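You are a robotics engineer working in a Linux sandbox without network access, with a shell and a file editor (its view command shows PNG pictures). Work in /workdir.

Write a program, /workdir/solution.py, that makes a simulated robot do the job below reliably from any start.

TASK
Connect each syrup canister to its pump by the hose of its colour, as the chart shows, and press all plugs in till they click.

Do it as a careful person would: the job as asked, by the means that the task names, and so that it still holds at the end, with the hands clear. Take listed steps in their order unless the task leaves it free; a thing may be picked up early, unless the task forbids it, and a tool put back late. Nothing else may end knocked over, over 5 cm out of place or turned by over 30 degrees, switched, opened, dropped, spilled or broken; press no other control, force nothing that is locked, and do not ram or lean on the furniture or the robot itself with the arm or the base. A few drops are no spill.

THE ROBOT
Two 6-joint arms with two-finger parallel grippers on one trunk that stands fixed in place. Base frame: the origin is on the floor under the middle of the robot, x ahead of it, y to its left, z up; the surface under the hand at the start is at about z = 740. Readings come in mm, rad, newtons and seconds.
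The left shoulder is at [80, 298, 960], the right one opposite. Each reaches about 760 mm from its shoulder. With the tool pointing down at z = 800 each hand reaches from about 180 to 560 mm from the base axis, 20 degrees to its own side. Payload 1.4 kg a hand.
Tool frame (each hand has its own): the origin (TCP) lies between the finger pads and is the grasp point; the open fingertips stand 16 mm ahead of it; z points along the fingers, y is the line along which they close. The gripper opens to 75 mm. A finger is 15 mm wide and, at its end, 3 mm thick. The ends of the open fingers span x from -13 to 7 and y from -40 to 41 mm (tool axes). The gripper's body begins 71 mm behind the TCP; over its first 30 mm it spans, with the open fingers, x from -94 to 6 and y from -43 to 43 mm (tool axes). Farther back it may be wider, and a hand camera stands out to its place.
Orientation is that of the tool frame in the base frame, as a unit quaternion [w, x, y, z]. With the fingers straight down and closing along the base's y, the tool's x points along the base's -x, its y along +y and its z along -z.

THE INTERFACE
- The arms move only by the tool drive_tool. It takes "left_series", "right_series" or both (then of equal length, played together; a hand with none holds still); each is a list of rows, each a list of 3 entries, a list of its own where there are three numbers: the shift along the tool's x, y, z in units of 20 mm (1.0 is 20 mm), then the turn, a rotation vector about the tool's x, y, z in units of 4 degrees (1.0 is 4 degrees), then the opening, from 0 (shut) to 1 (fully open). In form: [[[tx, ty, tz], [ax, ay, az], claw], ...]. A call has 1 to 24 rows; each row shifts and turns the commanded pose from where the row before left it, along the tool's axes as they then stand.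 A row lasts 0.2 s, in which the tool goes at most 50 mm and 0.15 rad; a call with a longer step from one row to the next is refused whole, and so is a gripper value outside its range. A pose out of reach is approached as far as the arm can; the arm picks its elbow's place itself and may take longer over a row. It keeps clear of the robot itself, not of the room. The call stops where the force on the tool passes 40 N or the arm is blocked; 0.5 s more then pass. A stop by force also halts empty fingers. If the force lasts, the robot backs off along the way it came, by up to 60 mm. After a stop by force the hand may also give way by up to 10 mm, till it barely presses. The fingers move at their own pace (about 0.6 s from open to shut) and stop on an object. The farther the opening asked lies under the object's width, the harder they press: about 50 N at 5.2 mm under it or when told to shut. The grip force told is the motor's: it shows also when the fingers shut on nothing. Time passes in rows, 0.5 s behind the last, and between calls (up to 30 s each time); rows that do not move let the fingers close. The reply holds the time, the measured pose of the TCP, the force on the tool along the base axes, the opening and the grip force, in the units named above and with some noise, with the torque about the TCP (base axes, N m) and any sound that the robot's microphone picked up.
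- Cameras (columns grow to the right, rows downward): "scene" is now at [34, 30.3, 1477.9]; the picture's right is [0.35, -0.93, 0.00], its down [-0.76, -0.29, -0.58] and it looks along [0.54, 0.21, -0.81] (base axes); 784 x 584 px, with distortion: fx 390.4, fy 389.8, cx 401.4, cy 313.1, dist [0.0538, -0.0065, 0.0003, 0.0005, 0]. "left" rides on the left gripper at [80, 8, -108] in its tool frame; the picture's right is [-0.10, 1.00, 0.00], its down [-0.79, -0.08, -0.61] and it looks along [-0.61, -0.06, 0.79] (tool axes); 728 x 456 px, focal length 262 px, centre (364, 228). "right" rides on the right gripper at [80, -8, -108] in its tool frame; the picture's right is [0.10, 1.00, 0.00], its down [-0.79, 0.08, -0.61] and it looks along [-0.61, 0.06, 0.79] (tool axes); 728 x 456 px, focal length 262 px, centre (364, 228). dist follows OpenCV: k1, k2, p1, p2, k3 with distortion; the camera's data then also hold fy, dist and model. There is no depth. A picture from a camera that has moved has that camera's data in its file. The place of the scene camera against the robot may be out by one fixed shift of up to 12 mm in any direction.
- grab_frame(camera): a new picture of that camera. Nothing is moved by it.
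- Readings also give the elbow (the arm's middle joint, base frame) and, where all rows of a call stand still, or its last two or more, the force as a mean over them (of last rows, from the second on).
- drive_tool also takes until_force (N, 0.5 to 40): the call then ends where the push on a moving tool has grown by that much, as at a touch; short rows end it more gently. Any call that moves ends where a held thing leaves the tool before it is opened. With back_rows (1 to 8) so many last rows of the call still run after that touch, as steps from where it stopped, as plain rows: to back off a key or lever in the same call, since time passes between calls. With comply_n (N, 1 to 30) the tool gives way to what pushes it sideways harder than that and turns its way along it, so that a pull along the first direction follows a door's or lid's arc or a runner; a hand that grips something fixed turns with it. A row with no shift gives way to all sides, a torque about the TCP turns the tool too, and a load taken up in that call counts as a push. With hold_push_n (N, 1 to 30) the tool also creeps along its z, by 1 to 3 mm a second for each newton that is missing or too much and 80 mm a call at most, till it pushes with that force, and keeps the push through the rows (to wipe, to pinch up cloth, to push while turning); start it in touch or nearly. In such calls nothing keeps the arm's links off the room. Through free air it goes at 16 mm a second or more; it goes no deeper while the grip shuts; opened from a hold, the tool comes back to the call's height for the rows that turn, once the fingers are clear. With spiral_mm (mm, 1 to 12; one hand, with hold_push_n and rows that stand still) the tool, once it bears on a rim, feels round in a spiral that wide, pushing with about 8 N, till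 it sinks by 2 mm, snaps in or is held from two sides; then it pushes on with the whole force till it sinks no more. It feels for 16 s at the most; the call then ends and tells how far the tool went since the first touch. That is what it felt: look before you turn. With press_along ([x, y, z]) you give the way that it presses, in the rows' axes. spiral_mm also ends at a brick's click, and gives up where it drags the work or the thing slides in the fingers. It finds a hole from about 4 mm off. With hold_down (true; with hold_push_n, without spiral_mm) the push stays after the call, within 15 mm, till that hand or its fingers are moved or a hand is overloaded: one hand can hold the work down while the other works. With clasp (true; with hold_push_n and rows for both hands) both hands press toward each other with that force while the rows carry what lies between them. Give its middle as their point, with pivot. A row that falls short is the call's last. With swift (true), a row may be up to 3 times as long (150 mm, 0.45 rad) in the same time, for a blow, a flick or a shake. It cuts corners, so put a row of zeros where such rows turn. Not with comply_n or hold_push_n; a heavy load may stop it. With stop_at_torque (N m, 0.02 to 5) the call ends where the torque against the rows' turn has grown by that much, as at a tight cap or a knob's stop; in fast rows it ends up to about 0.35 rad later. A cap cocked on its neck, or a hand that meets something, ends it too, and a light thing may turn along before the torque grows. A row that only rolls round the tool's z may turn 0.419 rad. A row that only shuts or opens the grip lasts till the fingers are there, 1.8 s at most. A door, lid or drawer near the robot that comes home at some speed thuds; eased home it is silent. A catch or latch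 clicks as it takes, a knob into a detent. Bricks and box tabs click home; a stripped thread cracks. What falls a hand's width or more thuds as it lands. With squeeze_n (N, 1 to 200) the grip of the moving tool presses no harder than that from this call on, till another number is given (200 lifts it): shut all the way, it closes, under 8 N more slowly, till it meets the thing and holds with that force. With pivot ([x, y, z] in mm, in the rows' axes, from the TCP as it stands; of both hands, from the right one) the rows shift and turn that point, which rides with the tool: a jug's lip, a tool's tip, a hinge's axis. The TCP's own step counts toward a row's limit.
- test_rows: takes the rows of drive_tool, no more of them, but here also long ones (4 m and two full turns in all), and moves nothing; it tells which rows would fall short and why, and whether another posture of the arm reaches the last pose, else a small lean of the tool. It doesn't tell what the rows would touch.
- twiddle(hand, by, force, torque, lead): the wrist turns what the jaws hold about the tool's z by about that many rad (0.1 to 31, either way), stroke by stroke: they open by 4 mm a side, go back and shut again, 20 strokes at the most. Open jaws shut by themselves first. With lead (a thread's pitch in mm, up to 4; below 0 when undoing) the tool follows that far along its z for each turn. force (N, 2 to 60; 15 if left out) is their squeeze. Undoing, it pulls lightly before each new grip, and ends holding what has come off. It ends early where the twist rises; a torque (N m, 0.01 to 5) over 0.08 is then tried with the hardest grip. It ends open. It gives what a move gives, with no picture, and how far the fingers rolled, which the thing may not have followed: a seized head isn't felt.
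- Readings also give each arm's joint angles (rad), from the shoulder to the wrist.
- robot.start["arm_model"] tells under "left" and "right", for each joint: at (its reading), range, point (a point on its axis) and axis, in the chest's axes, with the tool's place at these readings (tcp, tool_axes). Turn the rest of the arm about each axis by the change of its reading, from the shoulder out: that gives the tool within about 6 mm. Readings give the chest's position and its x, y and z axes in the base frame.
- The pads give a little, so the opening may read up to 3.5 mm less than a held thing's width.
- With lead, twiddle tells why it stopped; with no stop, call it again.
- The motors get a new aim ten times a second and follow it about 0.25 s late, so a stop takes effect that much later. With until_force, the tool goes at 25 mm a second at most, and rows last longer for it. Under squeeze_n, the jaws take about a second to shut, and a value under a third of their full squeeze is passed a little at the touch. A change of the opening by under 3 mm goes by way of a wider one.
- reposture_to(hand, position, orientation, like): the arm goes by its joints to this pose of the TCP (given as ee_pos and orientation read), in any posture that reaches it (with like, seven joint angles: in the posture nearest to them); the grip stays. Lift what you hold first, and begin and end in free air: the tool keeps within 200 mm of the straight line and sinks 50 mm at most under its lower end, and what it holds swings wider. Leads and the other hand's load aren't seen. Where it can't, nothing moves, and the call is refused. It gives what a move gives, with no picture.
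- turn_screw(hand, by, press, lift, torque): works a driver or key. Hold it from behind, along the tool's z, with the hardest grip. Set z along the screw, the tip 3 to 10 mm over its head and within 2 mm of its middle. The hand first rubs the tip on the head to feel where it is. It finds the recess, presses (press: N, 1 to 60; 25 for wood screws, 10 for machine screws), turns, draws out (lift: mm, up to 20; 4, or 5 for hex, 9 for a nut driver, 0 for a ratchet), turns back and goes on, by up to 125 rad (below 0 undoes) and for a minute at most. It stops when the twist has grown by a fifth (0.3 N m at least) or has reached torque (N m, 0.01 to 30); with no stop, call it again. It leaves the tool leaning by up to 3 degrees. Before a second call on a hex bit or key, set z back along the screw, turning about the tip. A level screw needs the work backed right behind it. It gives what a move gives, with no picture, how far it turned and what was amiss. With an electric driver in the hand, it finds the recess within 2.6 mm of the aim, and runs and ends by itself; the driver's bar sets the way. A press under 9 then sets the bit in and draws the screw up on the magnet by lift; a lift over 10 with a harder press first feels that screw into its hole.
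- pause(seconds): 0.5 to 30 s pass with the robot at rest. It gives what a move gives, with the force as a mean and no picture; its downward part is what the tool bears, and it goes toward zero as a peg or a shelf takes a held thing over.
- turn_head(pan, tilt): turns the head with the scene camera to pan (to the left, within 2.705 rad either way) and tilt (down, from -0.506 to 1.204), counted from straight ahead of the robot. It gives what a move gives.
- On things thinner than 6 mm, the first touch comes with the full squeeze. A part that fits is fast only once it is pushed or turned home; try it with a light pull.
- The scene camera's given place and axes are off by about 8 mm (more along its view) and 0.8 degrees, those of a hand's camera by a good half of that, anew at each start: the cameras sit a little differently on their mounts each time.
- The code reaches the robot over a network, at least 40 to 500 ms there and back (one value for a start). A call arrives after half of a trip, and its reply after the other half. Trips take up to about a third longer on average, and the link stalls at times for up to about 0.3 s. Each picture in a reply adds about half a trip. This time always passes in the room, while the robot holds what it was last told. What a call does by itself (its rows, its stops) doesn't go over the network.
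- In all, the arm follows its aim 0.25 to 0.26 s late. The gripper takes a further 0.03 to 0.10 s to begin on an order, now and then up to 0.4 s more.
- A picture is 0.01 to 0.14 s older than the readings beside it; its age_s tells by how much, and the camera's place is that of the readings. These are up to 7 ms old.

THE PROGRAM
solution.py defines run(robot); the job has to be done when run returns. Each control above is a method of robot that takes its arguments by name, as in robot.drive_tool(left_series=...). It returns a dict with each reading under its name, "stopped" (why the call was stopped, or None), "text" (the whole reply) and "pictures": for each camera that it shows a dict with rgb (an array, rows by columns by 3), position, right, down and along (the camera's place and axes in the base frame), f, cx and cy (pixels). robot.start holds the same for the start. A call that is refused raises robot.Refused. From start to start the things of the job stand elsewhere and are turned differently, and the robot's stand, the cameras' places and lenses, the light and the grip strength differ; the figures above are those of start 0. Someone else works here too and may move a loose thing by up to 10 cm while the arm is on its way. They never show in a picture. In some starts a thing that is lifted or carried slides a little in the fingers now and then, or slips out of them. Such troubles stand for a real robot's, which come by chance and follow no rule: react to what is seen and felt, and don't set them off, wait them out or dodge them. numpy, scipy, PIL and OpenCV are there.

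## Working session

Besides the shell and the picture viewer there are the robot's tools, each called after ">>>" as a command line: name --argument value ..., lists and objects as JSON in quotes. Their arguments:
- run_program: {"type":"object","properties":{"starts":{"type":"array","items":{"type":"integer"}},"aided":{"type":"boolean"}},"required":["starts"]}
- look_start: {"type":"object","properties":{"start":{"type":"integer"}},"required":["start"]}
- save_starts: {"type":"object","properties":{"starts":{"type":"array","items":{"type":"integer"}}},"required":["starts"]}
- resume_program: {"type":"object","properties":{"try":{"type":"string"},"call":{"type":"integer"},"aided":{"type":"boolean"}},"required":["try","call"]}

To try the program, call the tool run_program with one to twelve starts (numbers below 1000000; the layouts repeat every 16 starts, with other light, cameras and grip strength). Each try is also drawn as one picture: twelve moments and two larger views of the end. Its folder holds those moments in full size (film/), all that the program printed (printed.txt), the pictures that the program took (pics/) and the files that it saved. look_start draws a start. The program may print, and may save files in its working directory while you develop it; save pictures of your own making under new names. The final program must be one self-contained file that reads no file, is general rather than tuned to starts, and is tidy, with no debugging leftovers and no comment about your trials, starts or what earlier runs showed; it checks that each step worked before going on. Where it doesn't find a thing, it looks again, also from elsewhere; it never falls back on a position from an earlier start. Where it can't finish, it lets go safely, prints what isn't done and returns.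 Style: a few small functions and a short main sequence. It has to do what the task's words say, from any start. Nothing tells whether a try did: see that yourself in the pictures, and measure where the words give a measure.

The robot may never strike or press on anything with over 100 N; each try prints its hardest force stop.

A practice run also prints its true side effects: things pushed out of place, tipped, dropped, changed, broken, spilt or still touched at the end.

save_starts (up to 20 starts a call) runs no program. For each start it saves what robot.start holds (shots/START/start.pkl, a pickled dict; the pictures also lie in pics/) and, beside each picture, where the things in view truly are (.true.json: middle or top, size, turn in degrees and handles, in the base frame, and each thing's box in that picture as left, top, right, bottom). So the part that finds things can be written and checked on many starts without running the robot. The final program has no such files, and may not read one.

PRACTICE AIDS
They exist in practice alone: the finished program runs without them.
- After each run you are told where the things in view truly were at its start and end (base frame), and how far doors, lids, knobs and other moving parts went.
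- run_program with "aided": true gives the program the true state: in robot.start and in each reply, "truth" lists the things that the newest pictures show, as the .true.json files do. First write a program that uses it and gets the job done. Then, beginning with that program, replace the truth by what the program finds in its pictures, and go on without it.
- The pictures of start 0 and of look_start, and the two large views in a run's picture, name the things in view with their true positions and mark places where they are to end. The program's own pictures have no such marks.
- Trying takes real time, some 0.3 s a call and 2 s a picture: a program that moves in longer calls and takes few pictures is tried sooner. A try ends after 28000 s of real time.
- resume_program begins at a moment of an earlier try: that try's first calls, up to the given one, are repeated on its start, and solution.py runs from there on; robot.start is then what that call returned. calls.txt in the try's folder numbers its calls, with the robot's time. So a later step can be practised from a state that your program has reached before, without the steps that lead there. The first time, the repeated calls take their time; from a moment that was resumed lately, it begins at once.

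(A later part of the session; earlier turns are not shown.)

```bash
cd /workdir; cat dev/s5_arm.py; cat dev/s6_job.py
```

```text
from s4_planning import *

# ---------------------------------------------------------------- moving an arm

class Arm:
    """One arm. Postures are true joint angles; aims and readings are those that its motors know."""

    STIFFNESS = np.array([80, 80, 80, 10, 10, 10.0])

    def __init__(self, robot, side, room):
        self.robot, self.side, self.room = robot, side, room
        self.linkage, self.calibration = room.linkage[side], room.calibration
        self.play, self.snapped, self.claw = 0.0, False, 75.0
        self.note(robot.start)
        self.aim = self.reading

    def note(self, reply):
        self.reply, self.opening = reply, reply[self.side + "_opening"]
        R = Rotation.from_quat(np.roll(reply[self.side + "_orientation"], -1)).as_matrix()
        self.reading = self.linkage.solve(pose(R, reply[self.side + "_ee_pos"]))
        self.snapped |= any(line.startswith("heard") and "snap" in line for line in reply["text"].splitlines())

    def error(self, q):
        return self.calibration.joint_error(self.side, q, self.play)

    @property
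    def q(self):
        """The true posture; the links bend under the load that the soft joints show."""
        load = self.STIFFNESS * (self.reading - self.aim)
        return self.reading + self.error(self.reading) + self.calibration.x[Calibration.SAG[self.side]] * load

    @property
    def tool(self):
        return self.linkage.tool(self.q)

    def solve(self, tool):
        q = self.linkage.solve(tool)
        if self.linkage.margin(q) < -0.05:
            raise Trouble(f"the {self.side} arm cannot reach that pose")
        return q

    def drive(self, aims, pace=40.0):
        """Leads the motors through aims, with rows of at most pace mm."""
        aims = np.array([self.aim, *aims])
        steps = np.array([gap(self.linkage.tool(a), self.linkage.tool(b)) + (abs(a - b).max(),) for a, b in zip(aims, aims[1:])])
        effort = np.cumsum(np.r_[0, (steps / [pace, 0.125, 0.18]).max(1) + 1e-6])
        ticks = np.linspace(0, effort[-1], int(effort[-1]) + 2)
        aims = np.column_stack([np.interp(ticks, effort, column) for column in aims.T])
        for first in range(0, len(aims) - 1, 24):
            self.send(aims[first:first + 25])

    def send(self, aims):
        poses = [self.linkage.tool(q) for q in aims]
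        moves = [invert(A) @ B for A, B in zip(poses, poses[1:])]
        rows = [[list(D[:3, 3] / 20), list(np.degrees(turn_vector(D[:3, :3])) / 4), self.claw / 75] for D in moves]
        self.note(self.robot.drive_tool(**{self.side + "_series": rows}))
        swing = [d for d in aims[-1, 0] - aims[:, 0] if abs(d) > 0.004]
        self.aim, self.play = aims[-1], -np.radians(0.1) * np.sign(swing[-1]) if swing else self.play
        if self.reply["stopped"]:
            self.give_up(f"the {self.side} arm was stopped: {self.reply['stopped']}")

    def give_up(self, reason):
        """Makes the pose that the arm has got to its commanded one, and reports the trouble."""
        self.aim, reply = self.reading, self.reply
        try:
            self.note(self.robot.reposture_to(hand=self.side, position=reply[self.side + "_ee_pos"],
                                              orientation=reply[self.side + "_orientation"], like=reply[self.side + "_joint angles"]))
        except self.robot.Refused:
            pass
        raise Trouble(reason)

    def follow(self, path, pace=40.0):
        """Moves through postures in free air."""
        if path is None:
            raise Trouble(f"the {self.side} arm finds no free way")
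        self.drive([q - self.error(q) for q in path], pace)
        miss, twist = gap(self.tool, self.linkage.tool(path[-1]))
        if miss > 22 or twist > 0.15:
            self.give_up(f"the {self.side} arm fell {miss:.0f} mm short")

    def travel(self, q, claw):
        self.claw = claw
        self.follow(self.room.route(self.side, self.q, q, min(claw, 50)))

    def shift(self, *steps, pace=15.0):
        """Moves the hand by one shift after the other, turning it only where the wrist's range demands that."""
        path, key = [self.q], self.linkage.key(self.q)
        for step in steps:
            for part in np.linspace(0, 1, int(np.linalg.norm(step) / 20) + 2)[1:]:
                q = self.linkage.reach(path[-1], key + np.r_[part * step, 0, 0, 0])
                path += [q] if self.linkage.margin(q) > 0 else []
            key[:3] += step
        self.follow(path, pace)

    def settle(self, q, point):
        """Works against the joints' friction till a point of the tool is where it would be in the posture q."""
        for _ in range(4):
            if np.linalg.norm(self.linkage.jacobian(q, point) @ (q - self.q)) > 0.9:
                self.drive([self.aim + np.clip(q - self.q, -0.03, 0.03)])

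    def give(self, q, point, force):
        """How far the soft joints yield when a point of the tool presses with this force."""
        return self.linkage.jacobian(q, point).T @ force / 1000 / self.STIFFNESS

    def grip(self, claw):
        self.claw = claw
        self.drive([self.aim])

    def look(self):
        shot = Shot(self.side, self.robot.grab_frame(camera=self.side)["pictures"][self.side], self.play)
        self.calibration.place(shot)
        return shot

    def park(self):
        """Takes the hand aside, out of the scene camera's view."""
        out = 1 if self.side == "left" else -1
        q = self.solve(frame(-UP, [0, -out, 0], [110, 560 * out, 1010]))
        if abs(q - self.q).max() > 0.1:
            self.travel(q, self.claw)
from s5_arm import *

# ---------------------------------------------------------------- the steps of the job

PIN_LENGTH = PIN_TIP - GRIP_FRONT
PROBES = [(0, 0), (3.5, 0), (-3.5, 0), (7, 0), (-7, 0), (1.8, 3), (-1.8, -3), (1.8, -3), (-1.8, 3),
          (5.3, 3), (-5.3, -3), (5.3, -3), (-5.3, 3), (10.5, 0), (-10.5, 0)]


def calibration_views(arm):
    """Roomy postures in which the hand's camera sees the doser's marks, with what these would tell."""
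    calibration, random, views = arm.calibration, np.random.default_rng(0), []
    lens = Shot(arm.side, arm.robot.start["pictures"][arm.side])
    for _ in range(4000):
        bearing, pitch, roll = random.uniform([-1.3, -1.1, -1.2], [1.3, 0.5, 1.2])
        R = turn(bearing * UP) @ turn([0, pitch, 0]) @ turn(roll * np.cos(pitch) ** 2 * UP) @ np.diag([-1, 1, -1])
        tool = pose(R, calibration.doser[:3, 3] + random.uniform([-170, -300, 50], [100, 300, 230]))
        q = arm.linkage.solve(tool)
        if arm.linkage.margin(q) < 0.15:
            continue
        T = tool @ calibration.mount[arm.side]
        marks = calibration.facing(T)
        pixels = lens.project(apply(calibration.doser, MARKS[marks]), T)
        across, down = abs(pixels[:, 0] - lens.centre[0]), pixels[:, 1] - lens.centre[1]
        marks = marks[lens.inside(pixels, 20) & ((down < -40) | (across > 210) | ((across < 50) & (down < 70)))]
        if len(marks) >= 6 and arm.room.strain(arm.side, q, 75, 50) == 0:
            J = lens.sensitivity(apply(calibration.doser, MARKS[marks]), T).reshape(-1, 6)
            known = np.linalg.inv(calibration.SHAKE + np.linalg.inv(J.T @ J / calibration.PIXEL ** 2 + 1e-3 * np.eye(6)))
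            G = calibration.camera(arm.side, T)[1]
            views.append((q, len(marks) >= 10 and {0, 5} <= set(marks % 6), G, known))
        if len(views) == 120:
            break
    return views


def calibrate(arm):
    """Looks at the doser from the postures that tell most about the arm's errors."""
    calibration, views, shots, learnt = arm.calibration, calibration_views(arm), [], 0

    def worth(view):
        q, whole, G, known = view
        gain = np.linalg.slogdet(np.eye(6) + known @ G @ calibration.covariance @ G.T)[1]
        return gain - 0.3 * abs(q - arm.q).max() + 100 * (whole and not learnt)

    while learnt < 7 and len(shots) < 14 and views:
        q = views.pop(int(np.argmax([worth(view) for view in views])))[0]
        try:
            arm.travel(q, 75)
        except Trouble as trouble:
            log('calibrate', trouble)  #dev
            continue
        shots.append(arm.look())
        learnt += calibration.learn(shots[-1])
        log('view', arm.side, q, len(shots[-1].marks))  #dev
    if learnt < 4:
        raise Trouble(f"the {arm.side} hand's camera does not find the doser")
    calibration.learn_fingertips(arm.side, shots)


def hover_tool(hold_):
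    return shifted(hold_.place @ invert(hold_.held), HOVER * UP)


def look_for_hoses(arm):
    shot = arm.look()
    sort_colours(shot, arm.calibration.doser, arm.room.outline)
    return shot


def side_view(arm, plan):
    """A roomy posture from which the hand's camera sees the plug well aside of how it will see it from the hover."""
    room, centre, hover, options = arm.room, plan.plug.centre, hover_tool(plan.grasp), []
    mount, arches, upright = arm.calibration.mount[arm.side], room.arches(), frame(-UP, arm.linkage.base - plan.plug.centre, 0)
    usual = unit(np.cross(plan.plug.pin, (hover @ mount)[:3, 3] - centre))
    turns = [hover] + [upright @ pose(turn([0, pitch, 0]) @ turn(roll * UP), 0) for pitch in (-0.4, 0, 0.4) for roll in (-1, 0, 1)]
    for T, aside, ahead, depth in itertools.product(turns, (-120, 0, 120), (-25, -90), (175, 230)):
        tool = pose(T[:3, :3], centre - T[:3, :3] @ apply(mount, [aside, ahead, depth]))
        eye, q = (tool @ mount)[:3, 3], arm.linkage.solve(tool)
        parallax = np.linalg.norm(np.cross(usual, unit(np.cross(plan.plug.pin, eye - centre))))
        if parallax > 0.4 and abs(unit(eye - centre) @ plan.plug.pin) < 0.75 and arm.linkage.margin(q) > 0.1:
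            sight = apply(invert(arm.calibration.doser), np.linspace(eye, centre, 30))
            hidden = box_gaps(sight, np.array([HOUSING, CANISTERS])).min() < 6
            cost = 5 * hidden + np.linalg.norm(eye - centre) / 80 - 2 * min(parallax, 0.65) + abs(q - plan.grasp.q).max() / 2
            options.append((cost + room.strain(arm.side, q, 40, 35, arches), q))
    for cost, q in sorted(options, key=lambda o: o[0])[:8]:
        if cost < np.inf and room.route(arm.side, arm.q, q, 40) and room.route(arm.side, q, arm.solve(hover), 40):
            return q
    return arm.solve(hover)


def plug_near(room, shot, colour, expected):
    """The likeliest plug within 150 mm of a place, or None."""
    options = [(np.linalg.norm(p.centre - expected) - 150 * p.quality, p) for p in loose_plugs(room, shot, colour, expected)
               if np.linalg.norm(p.centre - expected) < 150]
    return cheapest(options, (0, None))[1]


def fit_to_both(shots, colour, plugs, table):
    """The plug that fits two pictures best, given how it looks in each."""
    guesses = [p for p in plugs if p] + ([triangulate(shots, plugs)] if all(plugs) else [])
    fits = [fit_plug(shots, colour, guess, table) for guess in guesses if -10 < guess.centre[2] - table < 200]
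    return max(fits, key=lambda p: p.quality, default=Plug(None, None, 0))


def examine(arm, planner, plan, scene):
    """Looks at the plug from aside and from above; gives the plan for it as it truly lies, with the hand over it."""
    room, colour, table, expected = arm.room, planner.colour, arm.calibration.table, plan.plug.centre
    arm.travel(side_view(arm, plan), plan.grasp.opening + 12)
    aside = look_for_hoses(arm)
    first = plug_near(room, aside, colour, expected)
    plug = fit_to_both([scene, aside], colour, [plan.plug, first], table)
    log('side view', first, plug, shot=aside, plug=plug)  #dev
    plug = plug if plug.quality > 0.6 else first
    for hovered in range(4):
        if plug is None or plug.quality < 0.45:
            planner.corrections.append((expected, None))
            raise Trouble(f"no {colour} plug lies where one was expected")
        room.loose_ends[colour] = plug.centre
        plan = planner.revised(plan, plug)
        log('revised', plan)  #dev
        if plan is None:
            break
        miss, twist = gap(hover_tool(plan.grasp), arm.tool)
        if hovered and miss < 15 and twist < 0.3:
            return plan
        arm.travel(arm.solve(hover_tool(plan.grasp)), plan.grasp.opening + 12)
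        above = look_for_hoses(arm)
        plug = fit_plug([aside, above], colour, plug, table)
        if plug.quality < 0.72:
            other = fit_to_both([aside, above], colour, [first, plug_near(room, above, colour, plan.plug.centre)], table)
            plug = max(plug, other, key=lambda p: p.quality)
        log('top view', plug, shot=above, plug=plug)  #dev
    planner.corrections.append((expected, plug))
    raise Trouble(f"the {arm.side} hand cannot take the {colour} plug as it lies")


def loose_plugs(room, shot, colour, near=None):
    """The plugs of a colour that a picture shows lying on the table."""
    plugs = find_plugs(shot, colour, room.calibration.table, near)
    inside = [box_gaps(apply(invert(room.calibration.doser), [p.centre]), np.array([HOUSING, CANISTERS, RACK]))[0] for p in plugs]
    return [p for p, distance in zip(plugs, inside) if distance > 1]


def check_grip(arm):
    if not HELD_OPENING - 2 < arm.opening < HELD_OPENING + 2.5:
        raise Trouble(f"the {arm.side} hand does not hold a plug: its opening is {arm.opening:.1f} mm")


def pick_up(arm, grasp):
    tool, middle = grasp.place @ invert(grasp.held), grasp.held[:3, 3]
    near, low = (arm.solve(shifted(tool, height * UP)) for height in (9, -1.5))
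    arm.claw = grasp.opening
    arm.follow([arm.solve(shifted(tool, 30 * UP)), near], 15)
    arm.settle(near, middle)
    arm.drive([arm.aim + low - near], 6)
    log('down', (arm.tool @ grasp.held)[:3, 3] - grasp.place[:3, 3])  #dev
    arm.grip(0)
    log('shut', arm.opening, (arm.tool @ grasp.held)[:3, 3] - grasp.place[:3, 3])  #dev
    check_grip(arm)
    arm.shift(HOVER * UP)
    check_grip(arm)


def lay_down(arm, goal):
    arm.follow([arm.solve(shifted(goal.place @ invert(goal.held), height * UP)) for height in (25, 1)], 12)
    arm.grip(28)
    arm.shift(HOVER * UP)


class Insertion:
    """Feels for a socket with the pin of the held plug, and presses the plug home."""

    def __init__(self, arm, socket, goal):
        shot = arm.look()
        arm.calibration.learn(shot)
        self.arm, self.held = arm, goal.held
        self.place = invert(shot.correction) @ pose(goal.place[:3, :3], arm.room.socket(socket) + GRIP_FRONT * UP)
        self.tip = apply(self.held, PIN_TIP * UP)
        log('hover', shot.marks, self.place[:3, 3] - goal.place[:3, 3], shot=shot, held=self.held, tool=arm.tool)  #dev

    def posture(self, ahead, aside, depth):
        """The posture with the pin's tip so far off the socket's middle and below its rim."""
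        return self.arm.solve(self.place @ pose(np.eye(3), [ahead, aside, depth - PIN_LENGTH]) @ invert(self.held))

    def where(self):
        return apply(invert(self.place) @ self.arm.tool, self.tip) - GRIP_FRONT * UP

    def press(self, q, force):
        """Presses down; a push ahead relieves the wrist, which would otherwise yield too far."""
        push = self.place[:3, :3] @ [max(0, force - 9), 0, force]
        self.arm.drive([q - self.arm.error(q) + self.arm.give(q, self.tip, push)], 15)
        log('press', force, self.where(), self.arm.reply[self.arm.side + '_ft_force'], self.arm.snapped)  #dev

    def find(self):
        for probe in PROBES:
            over = self.posture(*probe, -6)
            self.arm.follow([self.posture(*self.where()[:2], -9), over], 15)
            self.arm.settle(over, self.tip)
            log('probe', probe, self.where())  #dev
            self.press(self.posture(*probe, 10), 7)
            check_grip(self.arm)
            if self.where()[2] > 4.5 or self.arm.snapped:
                return
        raise Trouble("the pin does not find the socket")

    def press_home(self):
        q = self.posture(*self.where()[:2], PIN_LENGTH + 3)
        for force in (9, 11, 13, 16, 19, 22):
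            if not self.arm.snapped:
                self.press(q, force)
        self.arm.drive([self.arm.reading], 25)
        if not self.arm.snapped:
            raise Trouble("the plug does not click")

    def carry_out(self):
        self.arm.snapped = False
        self.find()
        self.press_home()
        self.arm.grip(26)
        self.arm.shift(-22 * self.place[:3, 0] + 8 * UP, 60 * UP)


class Job:
    def __init__(self, robot):
        self.robot, self.calibration = robot, Calibration(robot.start)
        self.room = Room(self.calibration)
        self.arms = {side: Arm(robot, side, self.room) for side in SIDES}

    def scene(self):
        """A scene picture with both hands out of the way."""
        for arm in self.arms.values():
            arm.park()
        shot = Shot("scene", self.robot.grab_frame(camera="scene")["pictures"]["scene"])
        self.calibration.place(shot)
        return shot

    def get_bearings(self):
        """Finds the doser and the table, and calibrates both arms."""
        for arm in self.arms.values():
            arm.shift(max(0, 1010 - arm.tool[2, 3]) * UP, pace=40)
        shot = self.scene()
        self.calibration.begin(find_doser(shot))
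        self.calibration.learn(shot)
        for arm in self.arms.values():
            calibrate(arm)
            arm.park()
        self.calibration.place(shot)
        self.room.outline = find_table(shot, self.calibration.doser)
        log('calibrated', self.calibration.x[:4], cal=self.calibration.x.copy(), outline=self.room.outline)  #dev

    def survey(self):
        """A scene picture, from which the places of the hoses are noted."""
        shot = self.scene()
        sort_colours(shot, self.calibration.doser, self.room.outline)
        for colour, cover in shot.colours.items():
            self.room.hoses[colour] = shot.on_plane(np.argwhere(cover > 0.5)[:, ::-1], self.calibration.table + 3)
        log('survey', shot=shot)  #dev
        return shot

    def choose(self, planner, shot):
        """The best plan for any loose plug of the planner's colour."""
        options = []
        for plug in loose_plugs(self.room, shot, planner.colour):
            plug = next((p for at, p in planner.corrections[::-1] if np.linalg.norm(at - plug.centre) < 15), plug)
            plan = plug and planner.best(plug)
            log('candidate', plug, plan)  #dev
            if plan:
                options.append((plan.cost + self.room.clutter(plug, planner.colour) + 30 * max(0, 0.8 - plug.quality), plan))
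        if not options:
            raise Trouble(f"no {planner.colour} plug is seen within reach")
        return cheapest(options)[1]

    def connect(self, colour, socket, onward):
        """Brings a plug of this colour into a socket; its other one is meant for the socket onward."""
        corrections = []
        for _ in range(4):
            try:
                shot = self.survey()
                planner = Planner(self.room, colour, socket)
                planner.corrections = corrections
                plan = self.choose(planner, shot)
                arm = self.arms[plan.side]
                self.room.loose_ends[colour] = plan.plug.centre
                plan = examine(arm, planner, plan, shot)
                corrections.clear()
                self.room.loose_ends.clear()
                pick_up(arm, plan.grasp)
                if DEV_LOOK: log('lifted', shot=arm.look(), held=plan.grasp.held, tool=arm.tool)  #dev
                arm.follow(planner.carry(plan, arm.q, arm.solve(hover_tool(plan.goal)), Planner(self.room, colour, onward)), 28)
                check_grip(arm)
                if not plan.seats:
                    lay_down(arm, plan.goal)
                    continue
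                Insertion(arm, socket, plan.goal).carry_out()
                self.room.seated[socket] = colour
                self.calibration.covered.append(socket)
                log('SEATED', colour, socket)  #dev
                return True
            except Trouble as trouble:
                print(trouble)
                for arm in self.arms.values():
                    if arm.claw == 0:
                        arm.grip(30)
                        arm.shift(60 * UP)
        return False


def run(robot):
    robot = Spy(robot)  #dev
    job = Job(robot)
    job.get_bearings()
    for colour, pump, lid in [('green', 4, 8), ('red', 1, 9), ('orange', 0, 7), ('blue', 5, 10), ('yellow', 2, 6), ('purple', 3, 11)][:DEV_HOSES]:
        robot.colour = colour  #dev
        job.connect(colour, pump, lid) and job.connect(colour, lid, pump)
    job.survey()
```

```bash
cd /workdir; ls runs runs/012_start8 runs/012_start8/pics | head -120; cat dev/t_plan.py dev/t_job.py dev/t_notes.py dev/t_cal.py; cat runs/012_start8/printed.txt | cut -c1-220 | tail -120
```

```text
runs:
002_start12
003_start13
003_start6
003_start8
004_start8
005_start8
006_start8
007_start8
008_start8
009_start8
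010_start8
011_start8
012_start3
012_start5
012_start8
013_start4

runs/012_start8:
calls.txt
film
film.png
notes.pkl
pics
printed.txt
solution.py

runs/012_start8/pics:
000_left.json
000_left.png
000_right.json
000_right.png
000_scene.json
000_scene.png
006_scene.json
006_scene.png
010_left.json
010_left.png
013_left.json
013_left.png
015_left.json
015_left.png
018_left.json
018_left.png
020_left.json
020_left.png
023_left.json
023_left.png
025_left.json
025_left.png
029_right.json
029_right.png
032_right.json
032_right.png
035_right.json
035_right.png
037_right.json
037_right.png
040_right.json
040_right.png
042_right.json
042_right.png
045_right.json
045_right.png
047_right.json
047_right.png
050_scene.json
050_scene.png
052_right.json
052_right.png
055_right.json
055_right.png
064_right.json
064_right.png
068_right.json
068_right.png
101_scene.json
101_scene.png
103_right.json
103_right.png
106_right.json
106_right.png
113_right.json
113_right.png
116_right.json
116_right.png
195_scene.json
195_scene.png
197_left.json
197_left.png
199_left.json
199_left.png
207_left.json
207_left.png
210_left.json
210_left.png
224_scene.json
224_scene.png
226_left.json
226_left.png
228_left.json
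228_left.png
234_left.json
234_left.png
237_left.json
237_left.png
267_scene.json
267_scene.png
from t_vis import *
from s4_planning import *
JOB=[('green',4,8),('red',1,9),('orange',0,7),('blue',5,10),('yellow',2,6),('purple',3,11)]
def world(st):
    start=pickle.load(open(f'../shots/{st}/start.pkl','rb')); c=Calibration(start); sc=Shot('scene',start['pictures']['scene'])
    c.begin(find_doser(sc)); c.learn(sc); room=Room(c); room.outline=find_table(sc,c.doser); sort_colours(sc,c.doser,room.outline)
    for col in HUES:
        v,u=np.nonzero(sc.colours[col]>.5); room.hoses[col]=sc.on_plane(np.c_[u,v],c.table+3)
    return c,sc,room
def show(p,room):
    if p is None: return 'NONE'
    g=apply(invert(room.calibration.doser),p.goal.place[:3,3]); d=p.goal.place[:3,0 if p.seats else 2]
    return '%s %s a%d cost %.1f (g %.1f, s %.1f) goal (%d,%d) dir %d'%('direct' if p.seats else 'STAGE',p.side,np.degrees(p.angle).round(),p.cost,p.grasp.cost,p.goal.cost,g[0],g[1],np.degrees(np.arctan2(d[1],d[0])).round())
if __name__=='__main__':
  for st in range(16):
    c,sc,room=world(st); TR=truth(st); print(st,c.x[:3])
    for col,pump,lid in JOB:
        t=time.time(); pl=Planner(room,col,pump)
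        ps=sorted(find_plugs(sc,col,c.table),key=lambda p:p.centre[0])
        ps=[p for p in ps if p.pin[0]<0][:1] or [Plug(np.r_[t_[1][:2],c.table+6.5],t_[2],1) for t_ in TR if t_[0]==col and t_[2][0]<0]
        if not ps: print('  ',col,'unseen')
        else:
            b=pl.best(ps[0])
            if b is None or not b.seats or b.cost>3:
                print('  ',col,ps[0].centre[:2].round(),show(b,room),'%.1fs'%(time.time()-t),[(p.centre[:2].round(),show(pl.best(p),room)) for p in find_plugs(sc,col,c.table) if p.pin[0]>0 and b is None])
        room.seated[pump]=col; room.hoses.pop(col); pl=Planner(room,col,lid); t=time.time(); S=pl.find_stages()
        if 0: print(['%s %.1f %d'%(s[0],pl.seats[s,np.radians(55)].cost,np.degrees(np.arctan2(*pl.seats[s,np.radians(55)].place[1::-1,0]))) for s in SIDES if pl.seats[s,np.radians(55)].cost<99],len(S),S and ('%.1f'%S[0][0],(apply(invert(c.doser),S[0][1].centre)-MARKS[pump])[:2].round(),np.degrees(np.arctan2(*S[0][1].pin[1::-1])).round()),'%.1fs'%(time.time()-t))
        room.seated[lid]=col
from t_plan import *
from s6_job import *
import s6_job
exec(open('dev_log.py').read())
class Mock:
    def __init__(s,start): s.start=start
for st in map(int,sys.argv[1:]):
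    c,sc,room=world(st); start=pickle.load(open(f'../shots/{st}/start.pkl','rb'))
    arms={s:Arm(Mock(start),s,room) for s in SIDES}
    park={s:arms[s].solve(frame(-UP,[0,-o,0],[110,560*o,1010])) for s,o in zip(SIDES,(1,-1))}
    for s in SIDES:
        t=time.time(); v=calibration_views(arms[s]); print(st,s,len(v),sum(x[1] for x in v),'%.1fs'%(time.time()-t),end=' ')
        t=time.time(); print(sum(room.route(s,a[0],b[0],50) is None for a,b in zip(v[:10],v[1:])),room.route(s,arms[s].q,park[s],50) is None,'%.2fs'%((time.time()-t)/11))
    for col,pump,lid in JOB:
        pl=Planner(room,col,pump); ps=[p for p in loose_plugs(room,sc,col) if p.pin[0]<0]
        plan=ps and pl.best(ps[0])
        if plan:
            arm=arms[plan.side]; t=time.time(); sv=side_view(arm,plan); a=arm.solve(hover_tool(plan.grasp)); b=arm.solve(hover_tool(plan.goal))
            r=[room.route(plan.side,park[plan.side],sv,40),room.route(plan.side,sv,a,40),room.route(plan.side,b,park[plan.side],30)]
            on=Planner(room,col,lid); L=sorted(pl.landings(plan,on),key=lambda o:o[0]); path=pl.carry(plan,a,b,on)
            print('  ',col,fmt(plan),[x and len(x) for x in r],path and (len(path),int(max(arm.linkage.tool(q)[2,3] for q in path))),[(round(float(x),1),*map(int,(y-plan.goal.place[:3,3])[:2])) for x,y,w in L[:2]],'%.1fs'%(time.time()-t),end=' ')
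            room.seated[pump]=col; room.hoses[col]=room.hoses[col][:0]
            if plan.seats and L:
                pl=Planner(room,col,lid); out=unit((L[0][1]-plan.goal.place[:3,3])*[1,1,0]); plan=pl.best(Plug(L[0][1],unit(out-UP),1))
                if plan:
                    arm=arms[plan.side]; path=pl.carry(plan,arm.solve(hover_tool(plan.grasp)),arm.solve(hover_tool(plan.goal)),None); print('B',plan.side,plan.seats,round(plan.cost,1),path and len(path),end='')
                else: print('B none',end='')
            print()
        room.seated[pump]=room.seated[lid]=col
from t_ov import *
from s6_job import *
import os
def notes(run):
    N=pickle.load(open(f'../runs/{run}/notes.pkl','rb'))
    calls=[l.split() for l in open(f'../runs/{run}/calls.txt')]
    grabs=[int(c[0]) for c in calls if len(c)>3 and c[3]=='grab_frame']
    files=[f for f in sorted(glob.glob(f'../runs/{run}/pics/*.png'),key=lambda f:int(os.path.basename(f).split('_')[0])) if not os.path.basename(f).startswith('000')]
    m=dict(zip(grabs,files))
    for n in N: n['file']=m.get(n['pic'])
    return N
def shot_of(n):
    j=json.load(open(n['file'][:-4]+'.json')); j=j.get('camera',j) if isinstance(j.get('camera'),dict) else j
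    j['rgb']=cv2.imread(n['file'])[...,::-1]; s=Shot(n['camera'],j,n['play']); s.T=n['T']; return s
def doser_of(N):
    n=[n for n in N if 'cal' in n][0]; return pose(turn(n['cal'][3]*UP),n['cal'][:3]),n['outline']
if __name__=='__main__':
    N=notes(sys.argv[1]); D,out=doser_of(N); print(open(N[-1]['file'][:-4]+'.json').read())
    TD=np.array(eval(sys.argv[2]))
    for n in N:
        if 'held' in n:
            P=invert(D)@n['tool']@n['held']; t=[(np.array(t['centre'])-TD,t['yaw'],t['tilt']) for t in n['truth'] if t['name']==n['colour']+' hose plug']
            print(n['tag'],n['file'][-14:],P[:3,3],P[:3,2],min(t,key=lambda t:np.linalg.norm(t[0]-P[:3,3])))
from s2_calibration import *
import pickle,time,sys
np.set_printoptions(precision=2,suppress=True,linewidth=200)
def load(st,n=99,tips=True,verbose=False):
    L=pickle.load(open(f'../runs/003_start{st}/log.pkl','rb')); start=L[-1]
    c=Calibration(start); sc=Shot('scene',L[0]['pictures']['scene']); c.begin(find_doser(sc)); c.learn(sc)
    allshots=[sc]
    for side in SIDES:
        shots=[]; prev=None
        for g in [g for g in L[1:-1] if g['side']==side]:
            q1=g['read'][side+'_joint angles'][0]; play=0 if prev is None else -np.radians(.1)*np.sign(q1-prev); prev=q1
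            s=Shot(side,g['pictures'][side],play); shots.append(s)
            t=time.time()
            if len(shots)<=n: ok=c.learn(s)
            else: c.match(s)
            if verbose: print(side,s.marks,round(time.time()-t,2))
            if len(shots)==min(n,7) and tips: c.learn_fingertips(side,shots)
        allshots+=shots
    c.refit()
    for s in allshots: c.place(s)
    return c,allshots
def report(c,shots):
    e=[];e2=[]
    for s in shots:
        if len(s.marks)<3: continue
        T,_=c.camera(s.camera,s.read,s.play); P=apply(c.doser,MARKS[s.marks])
        e+=list(np.linalg.norm(s.pixels-s.project(P,T),axis=1)); e2+=list(np.linalg.norm(s.pixels-s.project(P),axis=1))
    print('marks',len(e),'model px 50/90',np.percentile(e,[50,90]),'placed',np.percentile(e2,[50,90]),'doser',c.x[:3],np.degrees(c.x[3]).round(2),'scene',c.x[4:7],np.degrees(c.x[7:10]))
    for s in SIDES:
        m=c.x[c.MOUNT[s]]; print('  ',s,m[:3],np.degrees(m[3:]),'off',np.degrees(c.x[c.OFFSET[s]]),'sag',np.degrees(c.x[c.SAG[s]]),end=' ')
        if s in c.fingertips: sh,px=c.fingertips[s]; print('tips',(px-sh.project(c.FINGERTIPS,c.mounted(s,c.mount[s]))).ravel(),end='')
        print()
if __name__=='__main__':
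    for st in [8,13,6]:
        for tips in (False,True):
            c,shots=load(st,tips=tips,verbose=st==8 and tips); report(c,shots)
   77 c39 p39 survey
   77 c39 p39 candidate Plug([ 401.4 -177.2  743.1] yaw 164 dip 1 q 0.85) Plan(direct right a60 cost 1.9 g 1.4 open 30 roll 0 s 0.0 goal [408. -62.] dir 0)
          truth right [([395.0, -179.0, 747.0], -101.0, 85), ([671.0, -233.0, 746.0], -101.0, 90)]
   82 c41 p41 side view Plug([ 399.8 -178.7  743.3] yaw 163 dip 2 q 0.87) Plug([ 399.9 -178.7  743.2] yaw 163 dip 2 q 0.86)
   82 c41 p41 revised Plan(direct right a60 cost 1.5 g 1.0 open 26 roll -0 s 0.0 goal [408. -62.] dir 0)
          truth right [([395.0, -179.0, 747.0], -101.0, 85), ([671.0, -233.0, 746.0], -101.0, 90)]
   84 c43 p43 top view Plug([ 399.  -177.3  742.7] yaw 166 dip 0 q 0.87)
   84 c43 p43 revised Plan(direct right a60 cost 2.1 g 1.6 open 30 roll -0 s 0.0 goal [408. -62.] dir 0)
   89 c48 p43 down [-0.08 -1.19  1.26]
   90 c49 p43 shut 11.4 [ 0.57 -0.31  0.81]
          truth right [([391.0, -176.0, 789.0], -124.0, 86), ([654.0, -240.0, 747.0], -97.0, 86)]
   92 c51 p51 lifted
          truth right [([404.0, -66.0, 848.0], -69.0, 4), ([324.0, -294.0, 759.0], 97.0, 31)]
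  100 c54 p54 hover [1 2 3 4 5] [-0.37  0.73 -0.36]
  105 c59 p54 probe (0, 0) [-1.86  1.74 -3.87]
  106 c60 p54 press 7 [-0.26  1.12  2.91] [-5.1, -1.9, 13.1] False
  111 c65 p54 probe (3.5, 0) [  9.13  -4.84 -14.6 ]
  113 c66 p54 press 7 [ 5.58 -2.27 -5.16] [-6.7, -1.1, 14.3] False
  117 c70 p54 probe (-3.5, 0) [-4.13  0.11 -5.73]
  119 c71 p54 press 7 [-0.92 -0.43  1.9 ] [-2.0, -0.5, 10.9] False
  124 c76 p54 probe (7, 0) [-0.4   1.9   0.51]
          !! drive_tool None ['heard: snap']
  126 c77 p54 press 7 [0.91 1.36 6.9 ] [-9.4, -5.8, 14.8] True
  130 c80 p54 SEATED green 4
          truth scene [([405.0, -64.0, 808.0], -67.0, 1), ([333.0, -319.0, 755.0], 94.0, 48)]
  135 c82 p82 survey
  135 c82 p82 candidate Plug([ 340.1 -321.1  742.8] yaw -147 dip 0 q 0.81) Plan(direct right a55 cost 0.5 g 0.5 open 22 roll 0 s 0.0 goal [498.  51.] dir 0)
          truth right [([405.0, -64.0, 808.0], -67.0, 1), ([333.0, -319.0, 755.0], 94.0, 48)]
  141 c84 p84 side view Plug([ 338.5 -317.7  752.6] yaw -120 dip 44 q 0.87) Plug([ 338.  -317.2  751.5] yaw -116 dip 40 q 0.86)
  141 c84 p84 revised Plan(direct right a55 cost 0.0 g 0.0 open 22 roll 0 s 0.0 goal [498.  51.] dir 0)
          truth right [([405.0, -64.0, 808.0], -67.0, 1), ([333.0, -319.0, 755.0], 94.0, 48)]
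  144 c86 p86 top view Plug([ 338.  -317.1  751.5] yaw -116 dip 40 q 0.87)
  144 c86 p86 revised Plan(direct right a55 cost 0.0 g 0.0 open 22 roll 0 s 0.0 goal [498.  51.] dir 0)
  148 c90 p86 down [ 1.22 -0.34 -0.91]
  149 c91 p86 shut 12.0 [ 1.07 -0.47 -1.81]
          truth right [([405.0, -64.0, 808.0], -67.0, 1), ([331.0, -319.0, 799.0], 94.0, 49)]
  151 c93 p93 lifted
          truth right [([405.0, -64.0, 808.0], -67.0, 0), ([492.0, 48.0, 922.0], 22.0, 1)]
  156 c95 p95 hover [ 7  8  6  9 10] [-0.34 -0.23 -0.05]
  161 c100 p95 probe (0, 0) [-0.78 -0.44 -5.24]
  162 c101 p95 press 7 [-2.3   2.29  0.29] [-4.9, -4.7, 8.3] False
  168 c106 p95 probe (3.5, 0) [ 4.32 -1.14 -6.68]
  170 c107 p95 press 7 [0.97 0.6  1.41] [-1.7, -3.1, 9.1] False
  175 c112 p95 probe (-3.5, 0) [-4.19 -0.96 -7.06]
  176 c113 p95 press 7 [-6.53  2.04  0.66] [-1.9, -2.4, 9.6] False
  179 c115 p95 probe (7, 0) [ 6.86 -0.45 -5.53]
  181 c116 p95 press 7 [4.94 0.47 0.64] [-0.1, 2.5, 10.0] False
  186 c121 p95 probe (-7, 0) [-7.11 -0.28 -7.16]
  188 c122 p95 press 7 [-9.47  2.98  0.7 ] [-5.3, -4.2, 8.6] False
  193 c127 p95 probe (1.8, 3) [ 1.5   2.68 -3.34]
  195 c128 p95 press 7 [-0.42  4.16  0.78] [-0.8, 0.6, 11.6] False
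  200 c133 p95 probe (-1.8, -3) [-1.82 -3.38 -6.37]
  202 c134 p95 press 7 [-4.1  -0.96  0.62] [-4.9, -4.8, 8.9] False
  204 c136 p95 probe (1.8, -3) [ 1.29 -3.4  -6.35]
  206 c137 p95 press 7 [-0.2  -3.17  1.39] [-1.7, -0.2, 11.3] False
  210 c141 p95 probe (-1.8, 3) [-1.75  3.17 -5.86]
  212 c142 p95 press 7 [-5.74  5.06  0.65] [-3.6, -1.4, 10.5] False
  216 c145 p95 probe (5.3, 3) [ 6.05  3.42 -6.26]
  218 c146 p95 press 7 [5.63 6.02 1.01] [-3.2, -2.5, 10.2] False
  223 c151 p95 probe (-5.3, -3) [-5.44 -4.16 -6.58]
  225 c152 p95 press 7 [-7.86 -2.    1.06] [-4.6, -5.2, 9.6] False
  230 c157 p95 probe (5.3, -3) [ 5.32 -2.13 -4.3 ]
  232 c158 p95 press 7 [ 0.28 -3.07  7.98] [-0.2, -0.5, 8.9] False
  233 c159 p95 press 9 [ 1.46 -1.74  9.18] [0.0, 1.0, 11.8] False
  234 c160 p95 press 11 [ 0.88 -2.98 10.75] [0.5, 1.1, 9.7] False
          !! drive_tool None ['heard: snap']
  234 c161 p95 press 13 [ 2.2  -0.47 13.24] [-3.6, -0.1, 12.6] True
  239 c164 p95 SEATED green 8
          truth scene [([304.0, 447.0, 746.0], -96.0, 90), ([588.0, 419.0, 746.0], -96.0, 90)]
  244 c166 p166 survey
  244 c166 p166 candidate Plug([583.8 420.2 742.7] yaw -6 dip -0 q 0.87) Plan(STAGE left a-75 cost 5.4 g 0.0 open 22 roll 0 s 0.0 goal [245. 261.] dir -90)
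  244 c166 p166 candidate Plug([305.  446.7 742.8] yaw 175 dip 0 q 0.83) Plan(direct left a55 cost 0.5 g 0.5 open 22 roll 0 s 0.0 goal [406. 106.] dir 0)
          truth left [([304.0, 447.0, 746.0], -96.0, 90), ([588.0, 419.0, 746.0], -96.0, 90)]
  249 c168 p168 side view Plug([306.5 451.9 743. ] yaw 172 dip 2 q 0.88) Plug([306.7 451.8 742.9] yaw 173 dip 1 q 0.87)
  249 c168 p168 revised Plan(direct left a55 cost 0.4 g 0.4 open 22 roll 0 s 0.0 goal [406. 106.] dir 0)
          truth left [([304.0, 447.0, 746.0], -96.0, 90), ([588.0, 419.0, 746.0], -96.0, 90)]
  254 c170 p170 top view Plug([304.8 448.6 745.3] yaw 175 dip 1 q 0.86)
  254 c170 p170 revised Plan(direct left a55 cost 0.2 g 0.2 open 22 roll 0 s 0.0 goal [406. 106.] dir 0)
  258 c174 p170 down [-0.75 -0.1  -0.6 ]
  259 c175 p170 shut 12.1 [-0.6  -0.06 -1.39]
          truth left [([303.0, 446.0, 787.0], -96.0, 91), ([588.0, 419.0, 747.0], -94.0, 89)]
  260 c177 p177 lifted
          truth left [([403.0, 104.0, 853.0], -67.0, 2), ([304.0, 323.0, 758.0], 131.0, 35)]
  270 c180 p180 hover [3 2 1 0] [ 0.11 -0.35  0.21]
  271 c181 p180 probe (0, 0) [ 0.05  0.24 -6.74]
  273 c182 p180 press 7 [ 0.82 -1.53  1.04] [-6.8, 3.7, 14.4] False
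  276 c185 p180 probe (3.5, 0) [ 3.05 -0.46 -5.47]
  278 c186 p180 press 7 [ 2.9  -0.05  8.57] [1.7, -2.2, 6.7] False
          !! drive_tool None ['heard: snap']
  279 c187 p180 press 9 [ 2.85 -0.26 13.65] [-3.3, -0.8, 11.9] True
  283 c190 p180 SEATED red 1
          truth scene [([405.0, 104.0, 808.0], -68.0, 2), ([307.0, 324.0, 756.0], 167.0, 43)]
  287 c192 p192 survey
  287 c192 p192 candidate Plug([311.2 329.1 742.8] yaw 177 dip 1 q 0.86) Plan(direct left a55 cost 1.5 g 0.4 open 22 roll 0 s 1.1 goal [498.  -5.] dir -15)
          truth left [([405.0, 104.0, 808.0], -68.0, 2), ([307.0, 324.0, 756.0], 167.0, 43)]
  292 c194 p194 side view Plug([308.7 323.2 752.2] yaw 154 dip 43 q 0.86) Plug([308.4 323.5 752.4] yaw 154 dip 44 q 0.87)
  292 c194 p194 revised Plan(direct left a55 cost 1.1 g 0.0 open 22 roll -0 s 1.1 goal [498.  -5.] dir -15)
          truth left [([405.0, 104.0, 808.0], -68.0, 2), ([307.0, 324.0, 756.0], 167.0, 43)]
  295 c196 p196 top view Plug([308.7 324.2 753.2] yaw 156 dip 47 q 0.87)
  295 c196 p196 revised Plan(direct left a55 cost 1.1 g 0.0 open 22 roll 0 s 1.1 goal [498.  -5.] dir -15)
  299 c199 p196 down [-0.22 -0.73 -0.69]
  300 c200 p196 shut 12.8 [-0.35 -0.5  -1.  ]
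          truth left [([405.0, 104.0, 808.0], -68.0, 2), ([304.0, 322.0, 799.0], 168.0, 45)]
  302 c202 p202 lifted
          truth left [([405.0, 104.0, 808.0], -68.0, 2), ([494.0, -3.0, 921.0], 174.0, 2)]
  306 c204 p204 hover [11 10  9] [-0.15 -0.56 -0.01]
  310 c208 p204 probe (0, 0) [ 0.22  0.23 -5.55]
  312 c209 p204 press 7 [-0.77 -1.65  0.74] [-2.5, 0.7, 11.5] False
  315 c212 p204 probe (3.5, 0) [ 3.58 -0.05 -6.34]
  317 c213 p204 press 7 [ 1.85 -1.15  1.12] [-0.2, 0.0, 8.5] False
  323 c218 p204 probe (-3.5, 0) [-3.08  0.27 -6.97]
  324 c219 p204 press 7 [-4.81 -1.82  0.94] [-2.7, 2.1, 10.8] False
  330 c224 p204 probe (7, 0) [ 6.05 -0.45 -3.95]
  332 c225 p204 press 7 [ 3.08 -0.4   8.62] [-1.5, 0.8, 9.0] False
  333 c226 p204 press 9 [ 3.09 -0.51 10.39] [-0.4, -0.4, 9.2] False
          !! drive_tool None ['heard: snap']
  334 c227 p204 press 11 [ 3.36 -0.8  13.78] [-2.7, 0.8, 11.0] True
  338 c230 p204 SEATED red 9
          truth scene [([405.0, 104.0, 808.0], -68.0, 2), ([495.0, -8.0, 873.0], 174.0, 1)]
  343 c232 p232 survey
```

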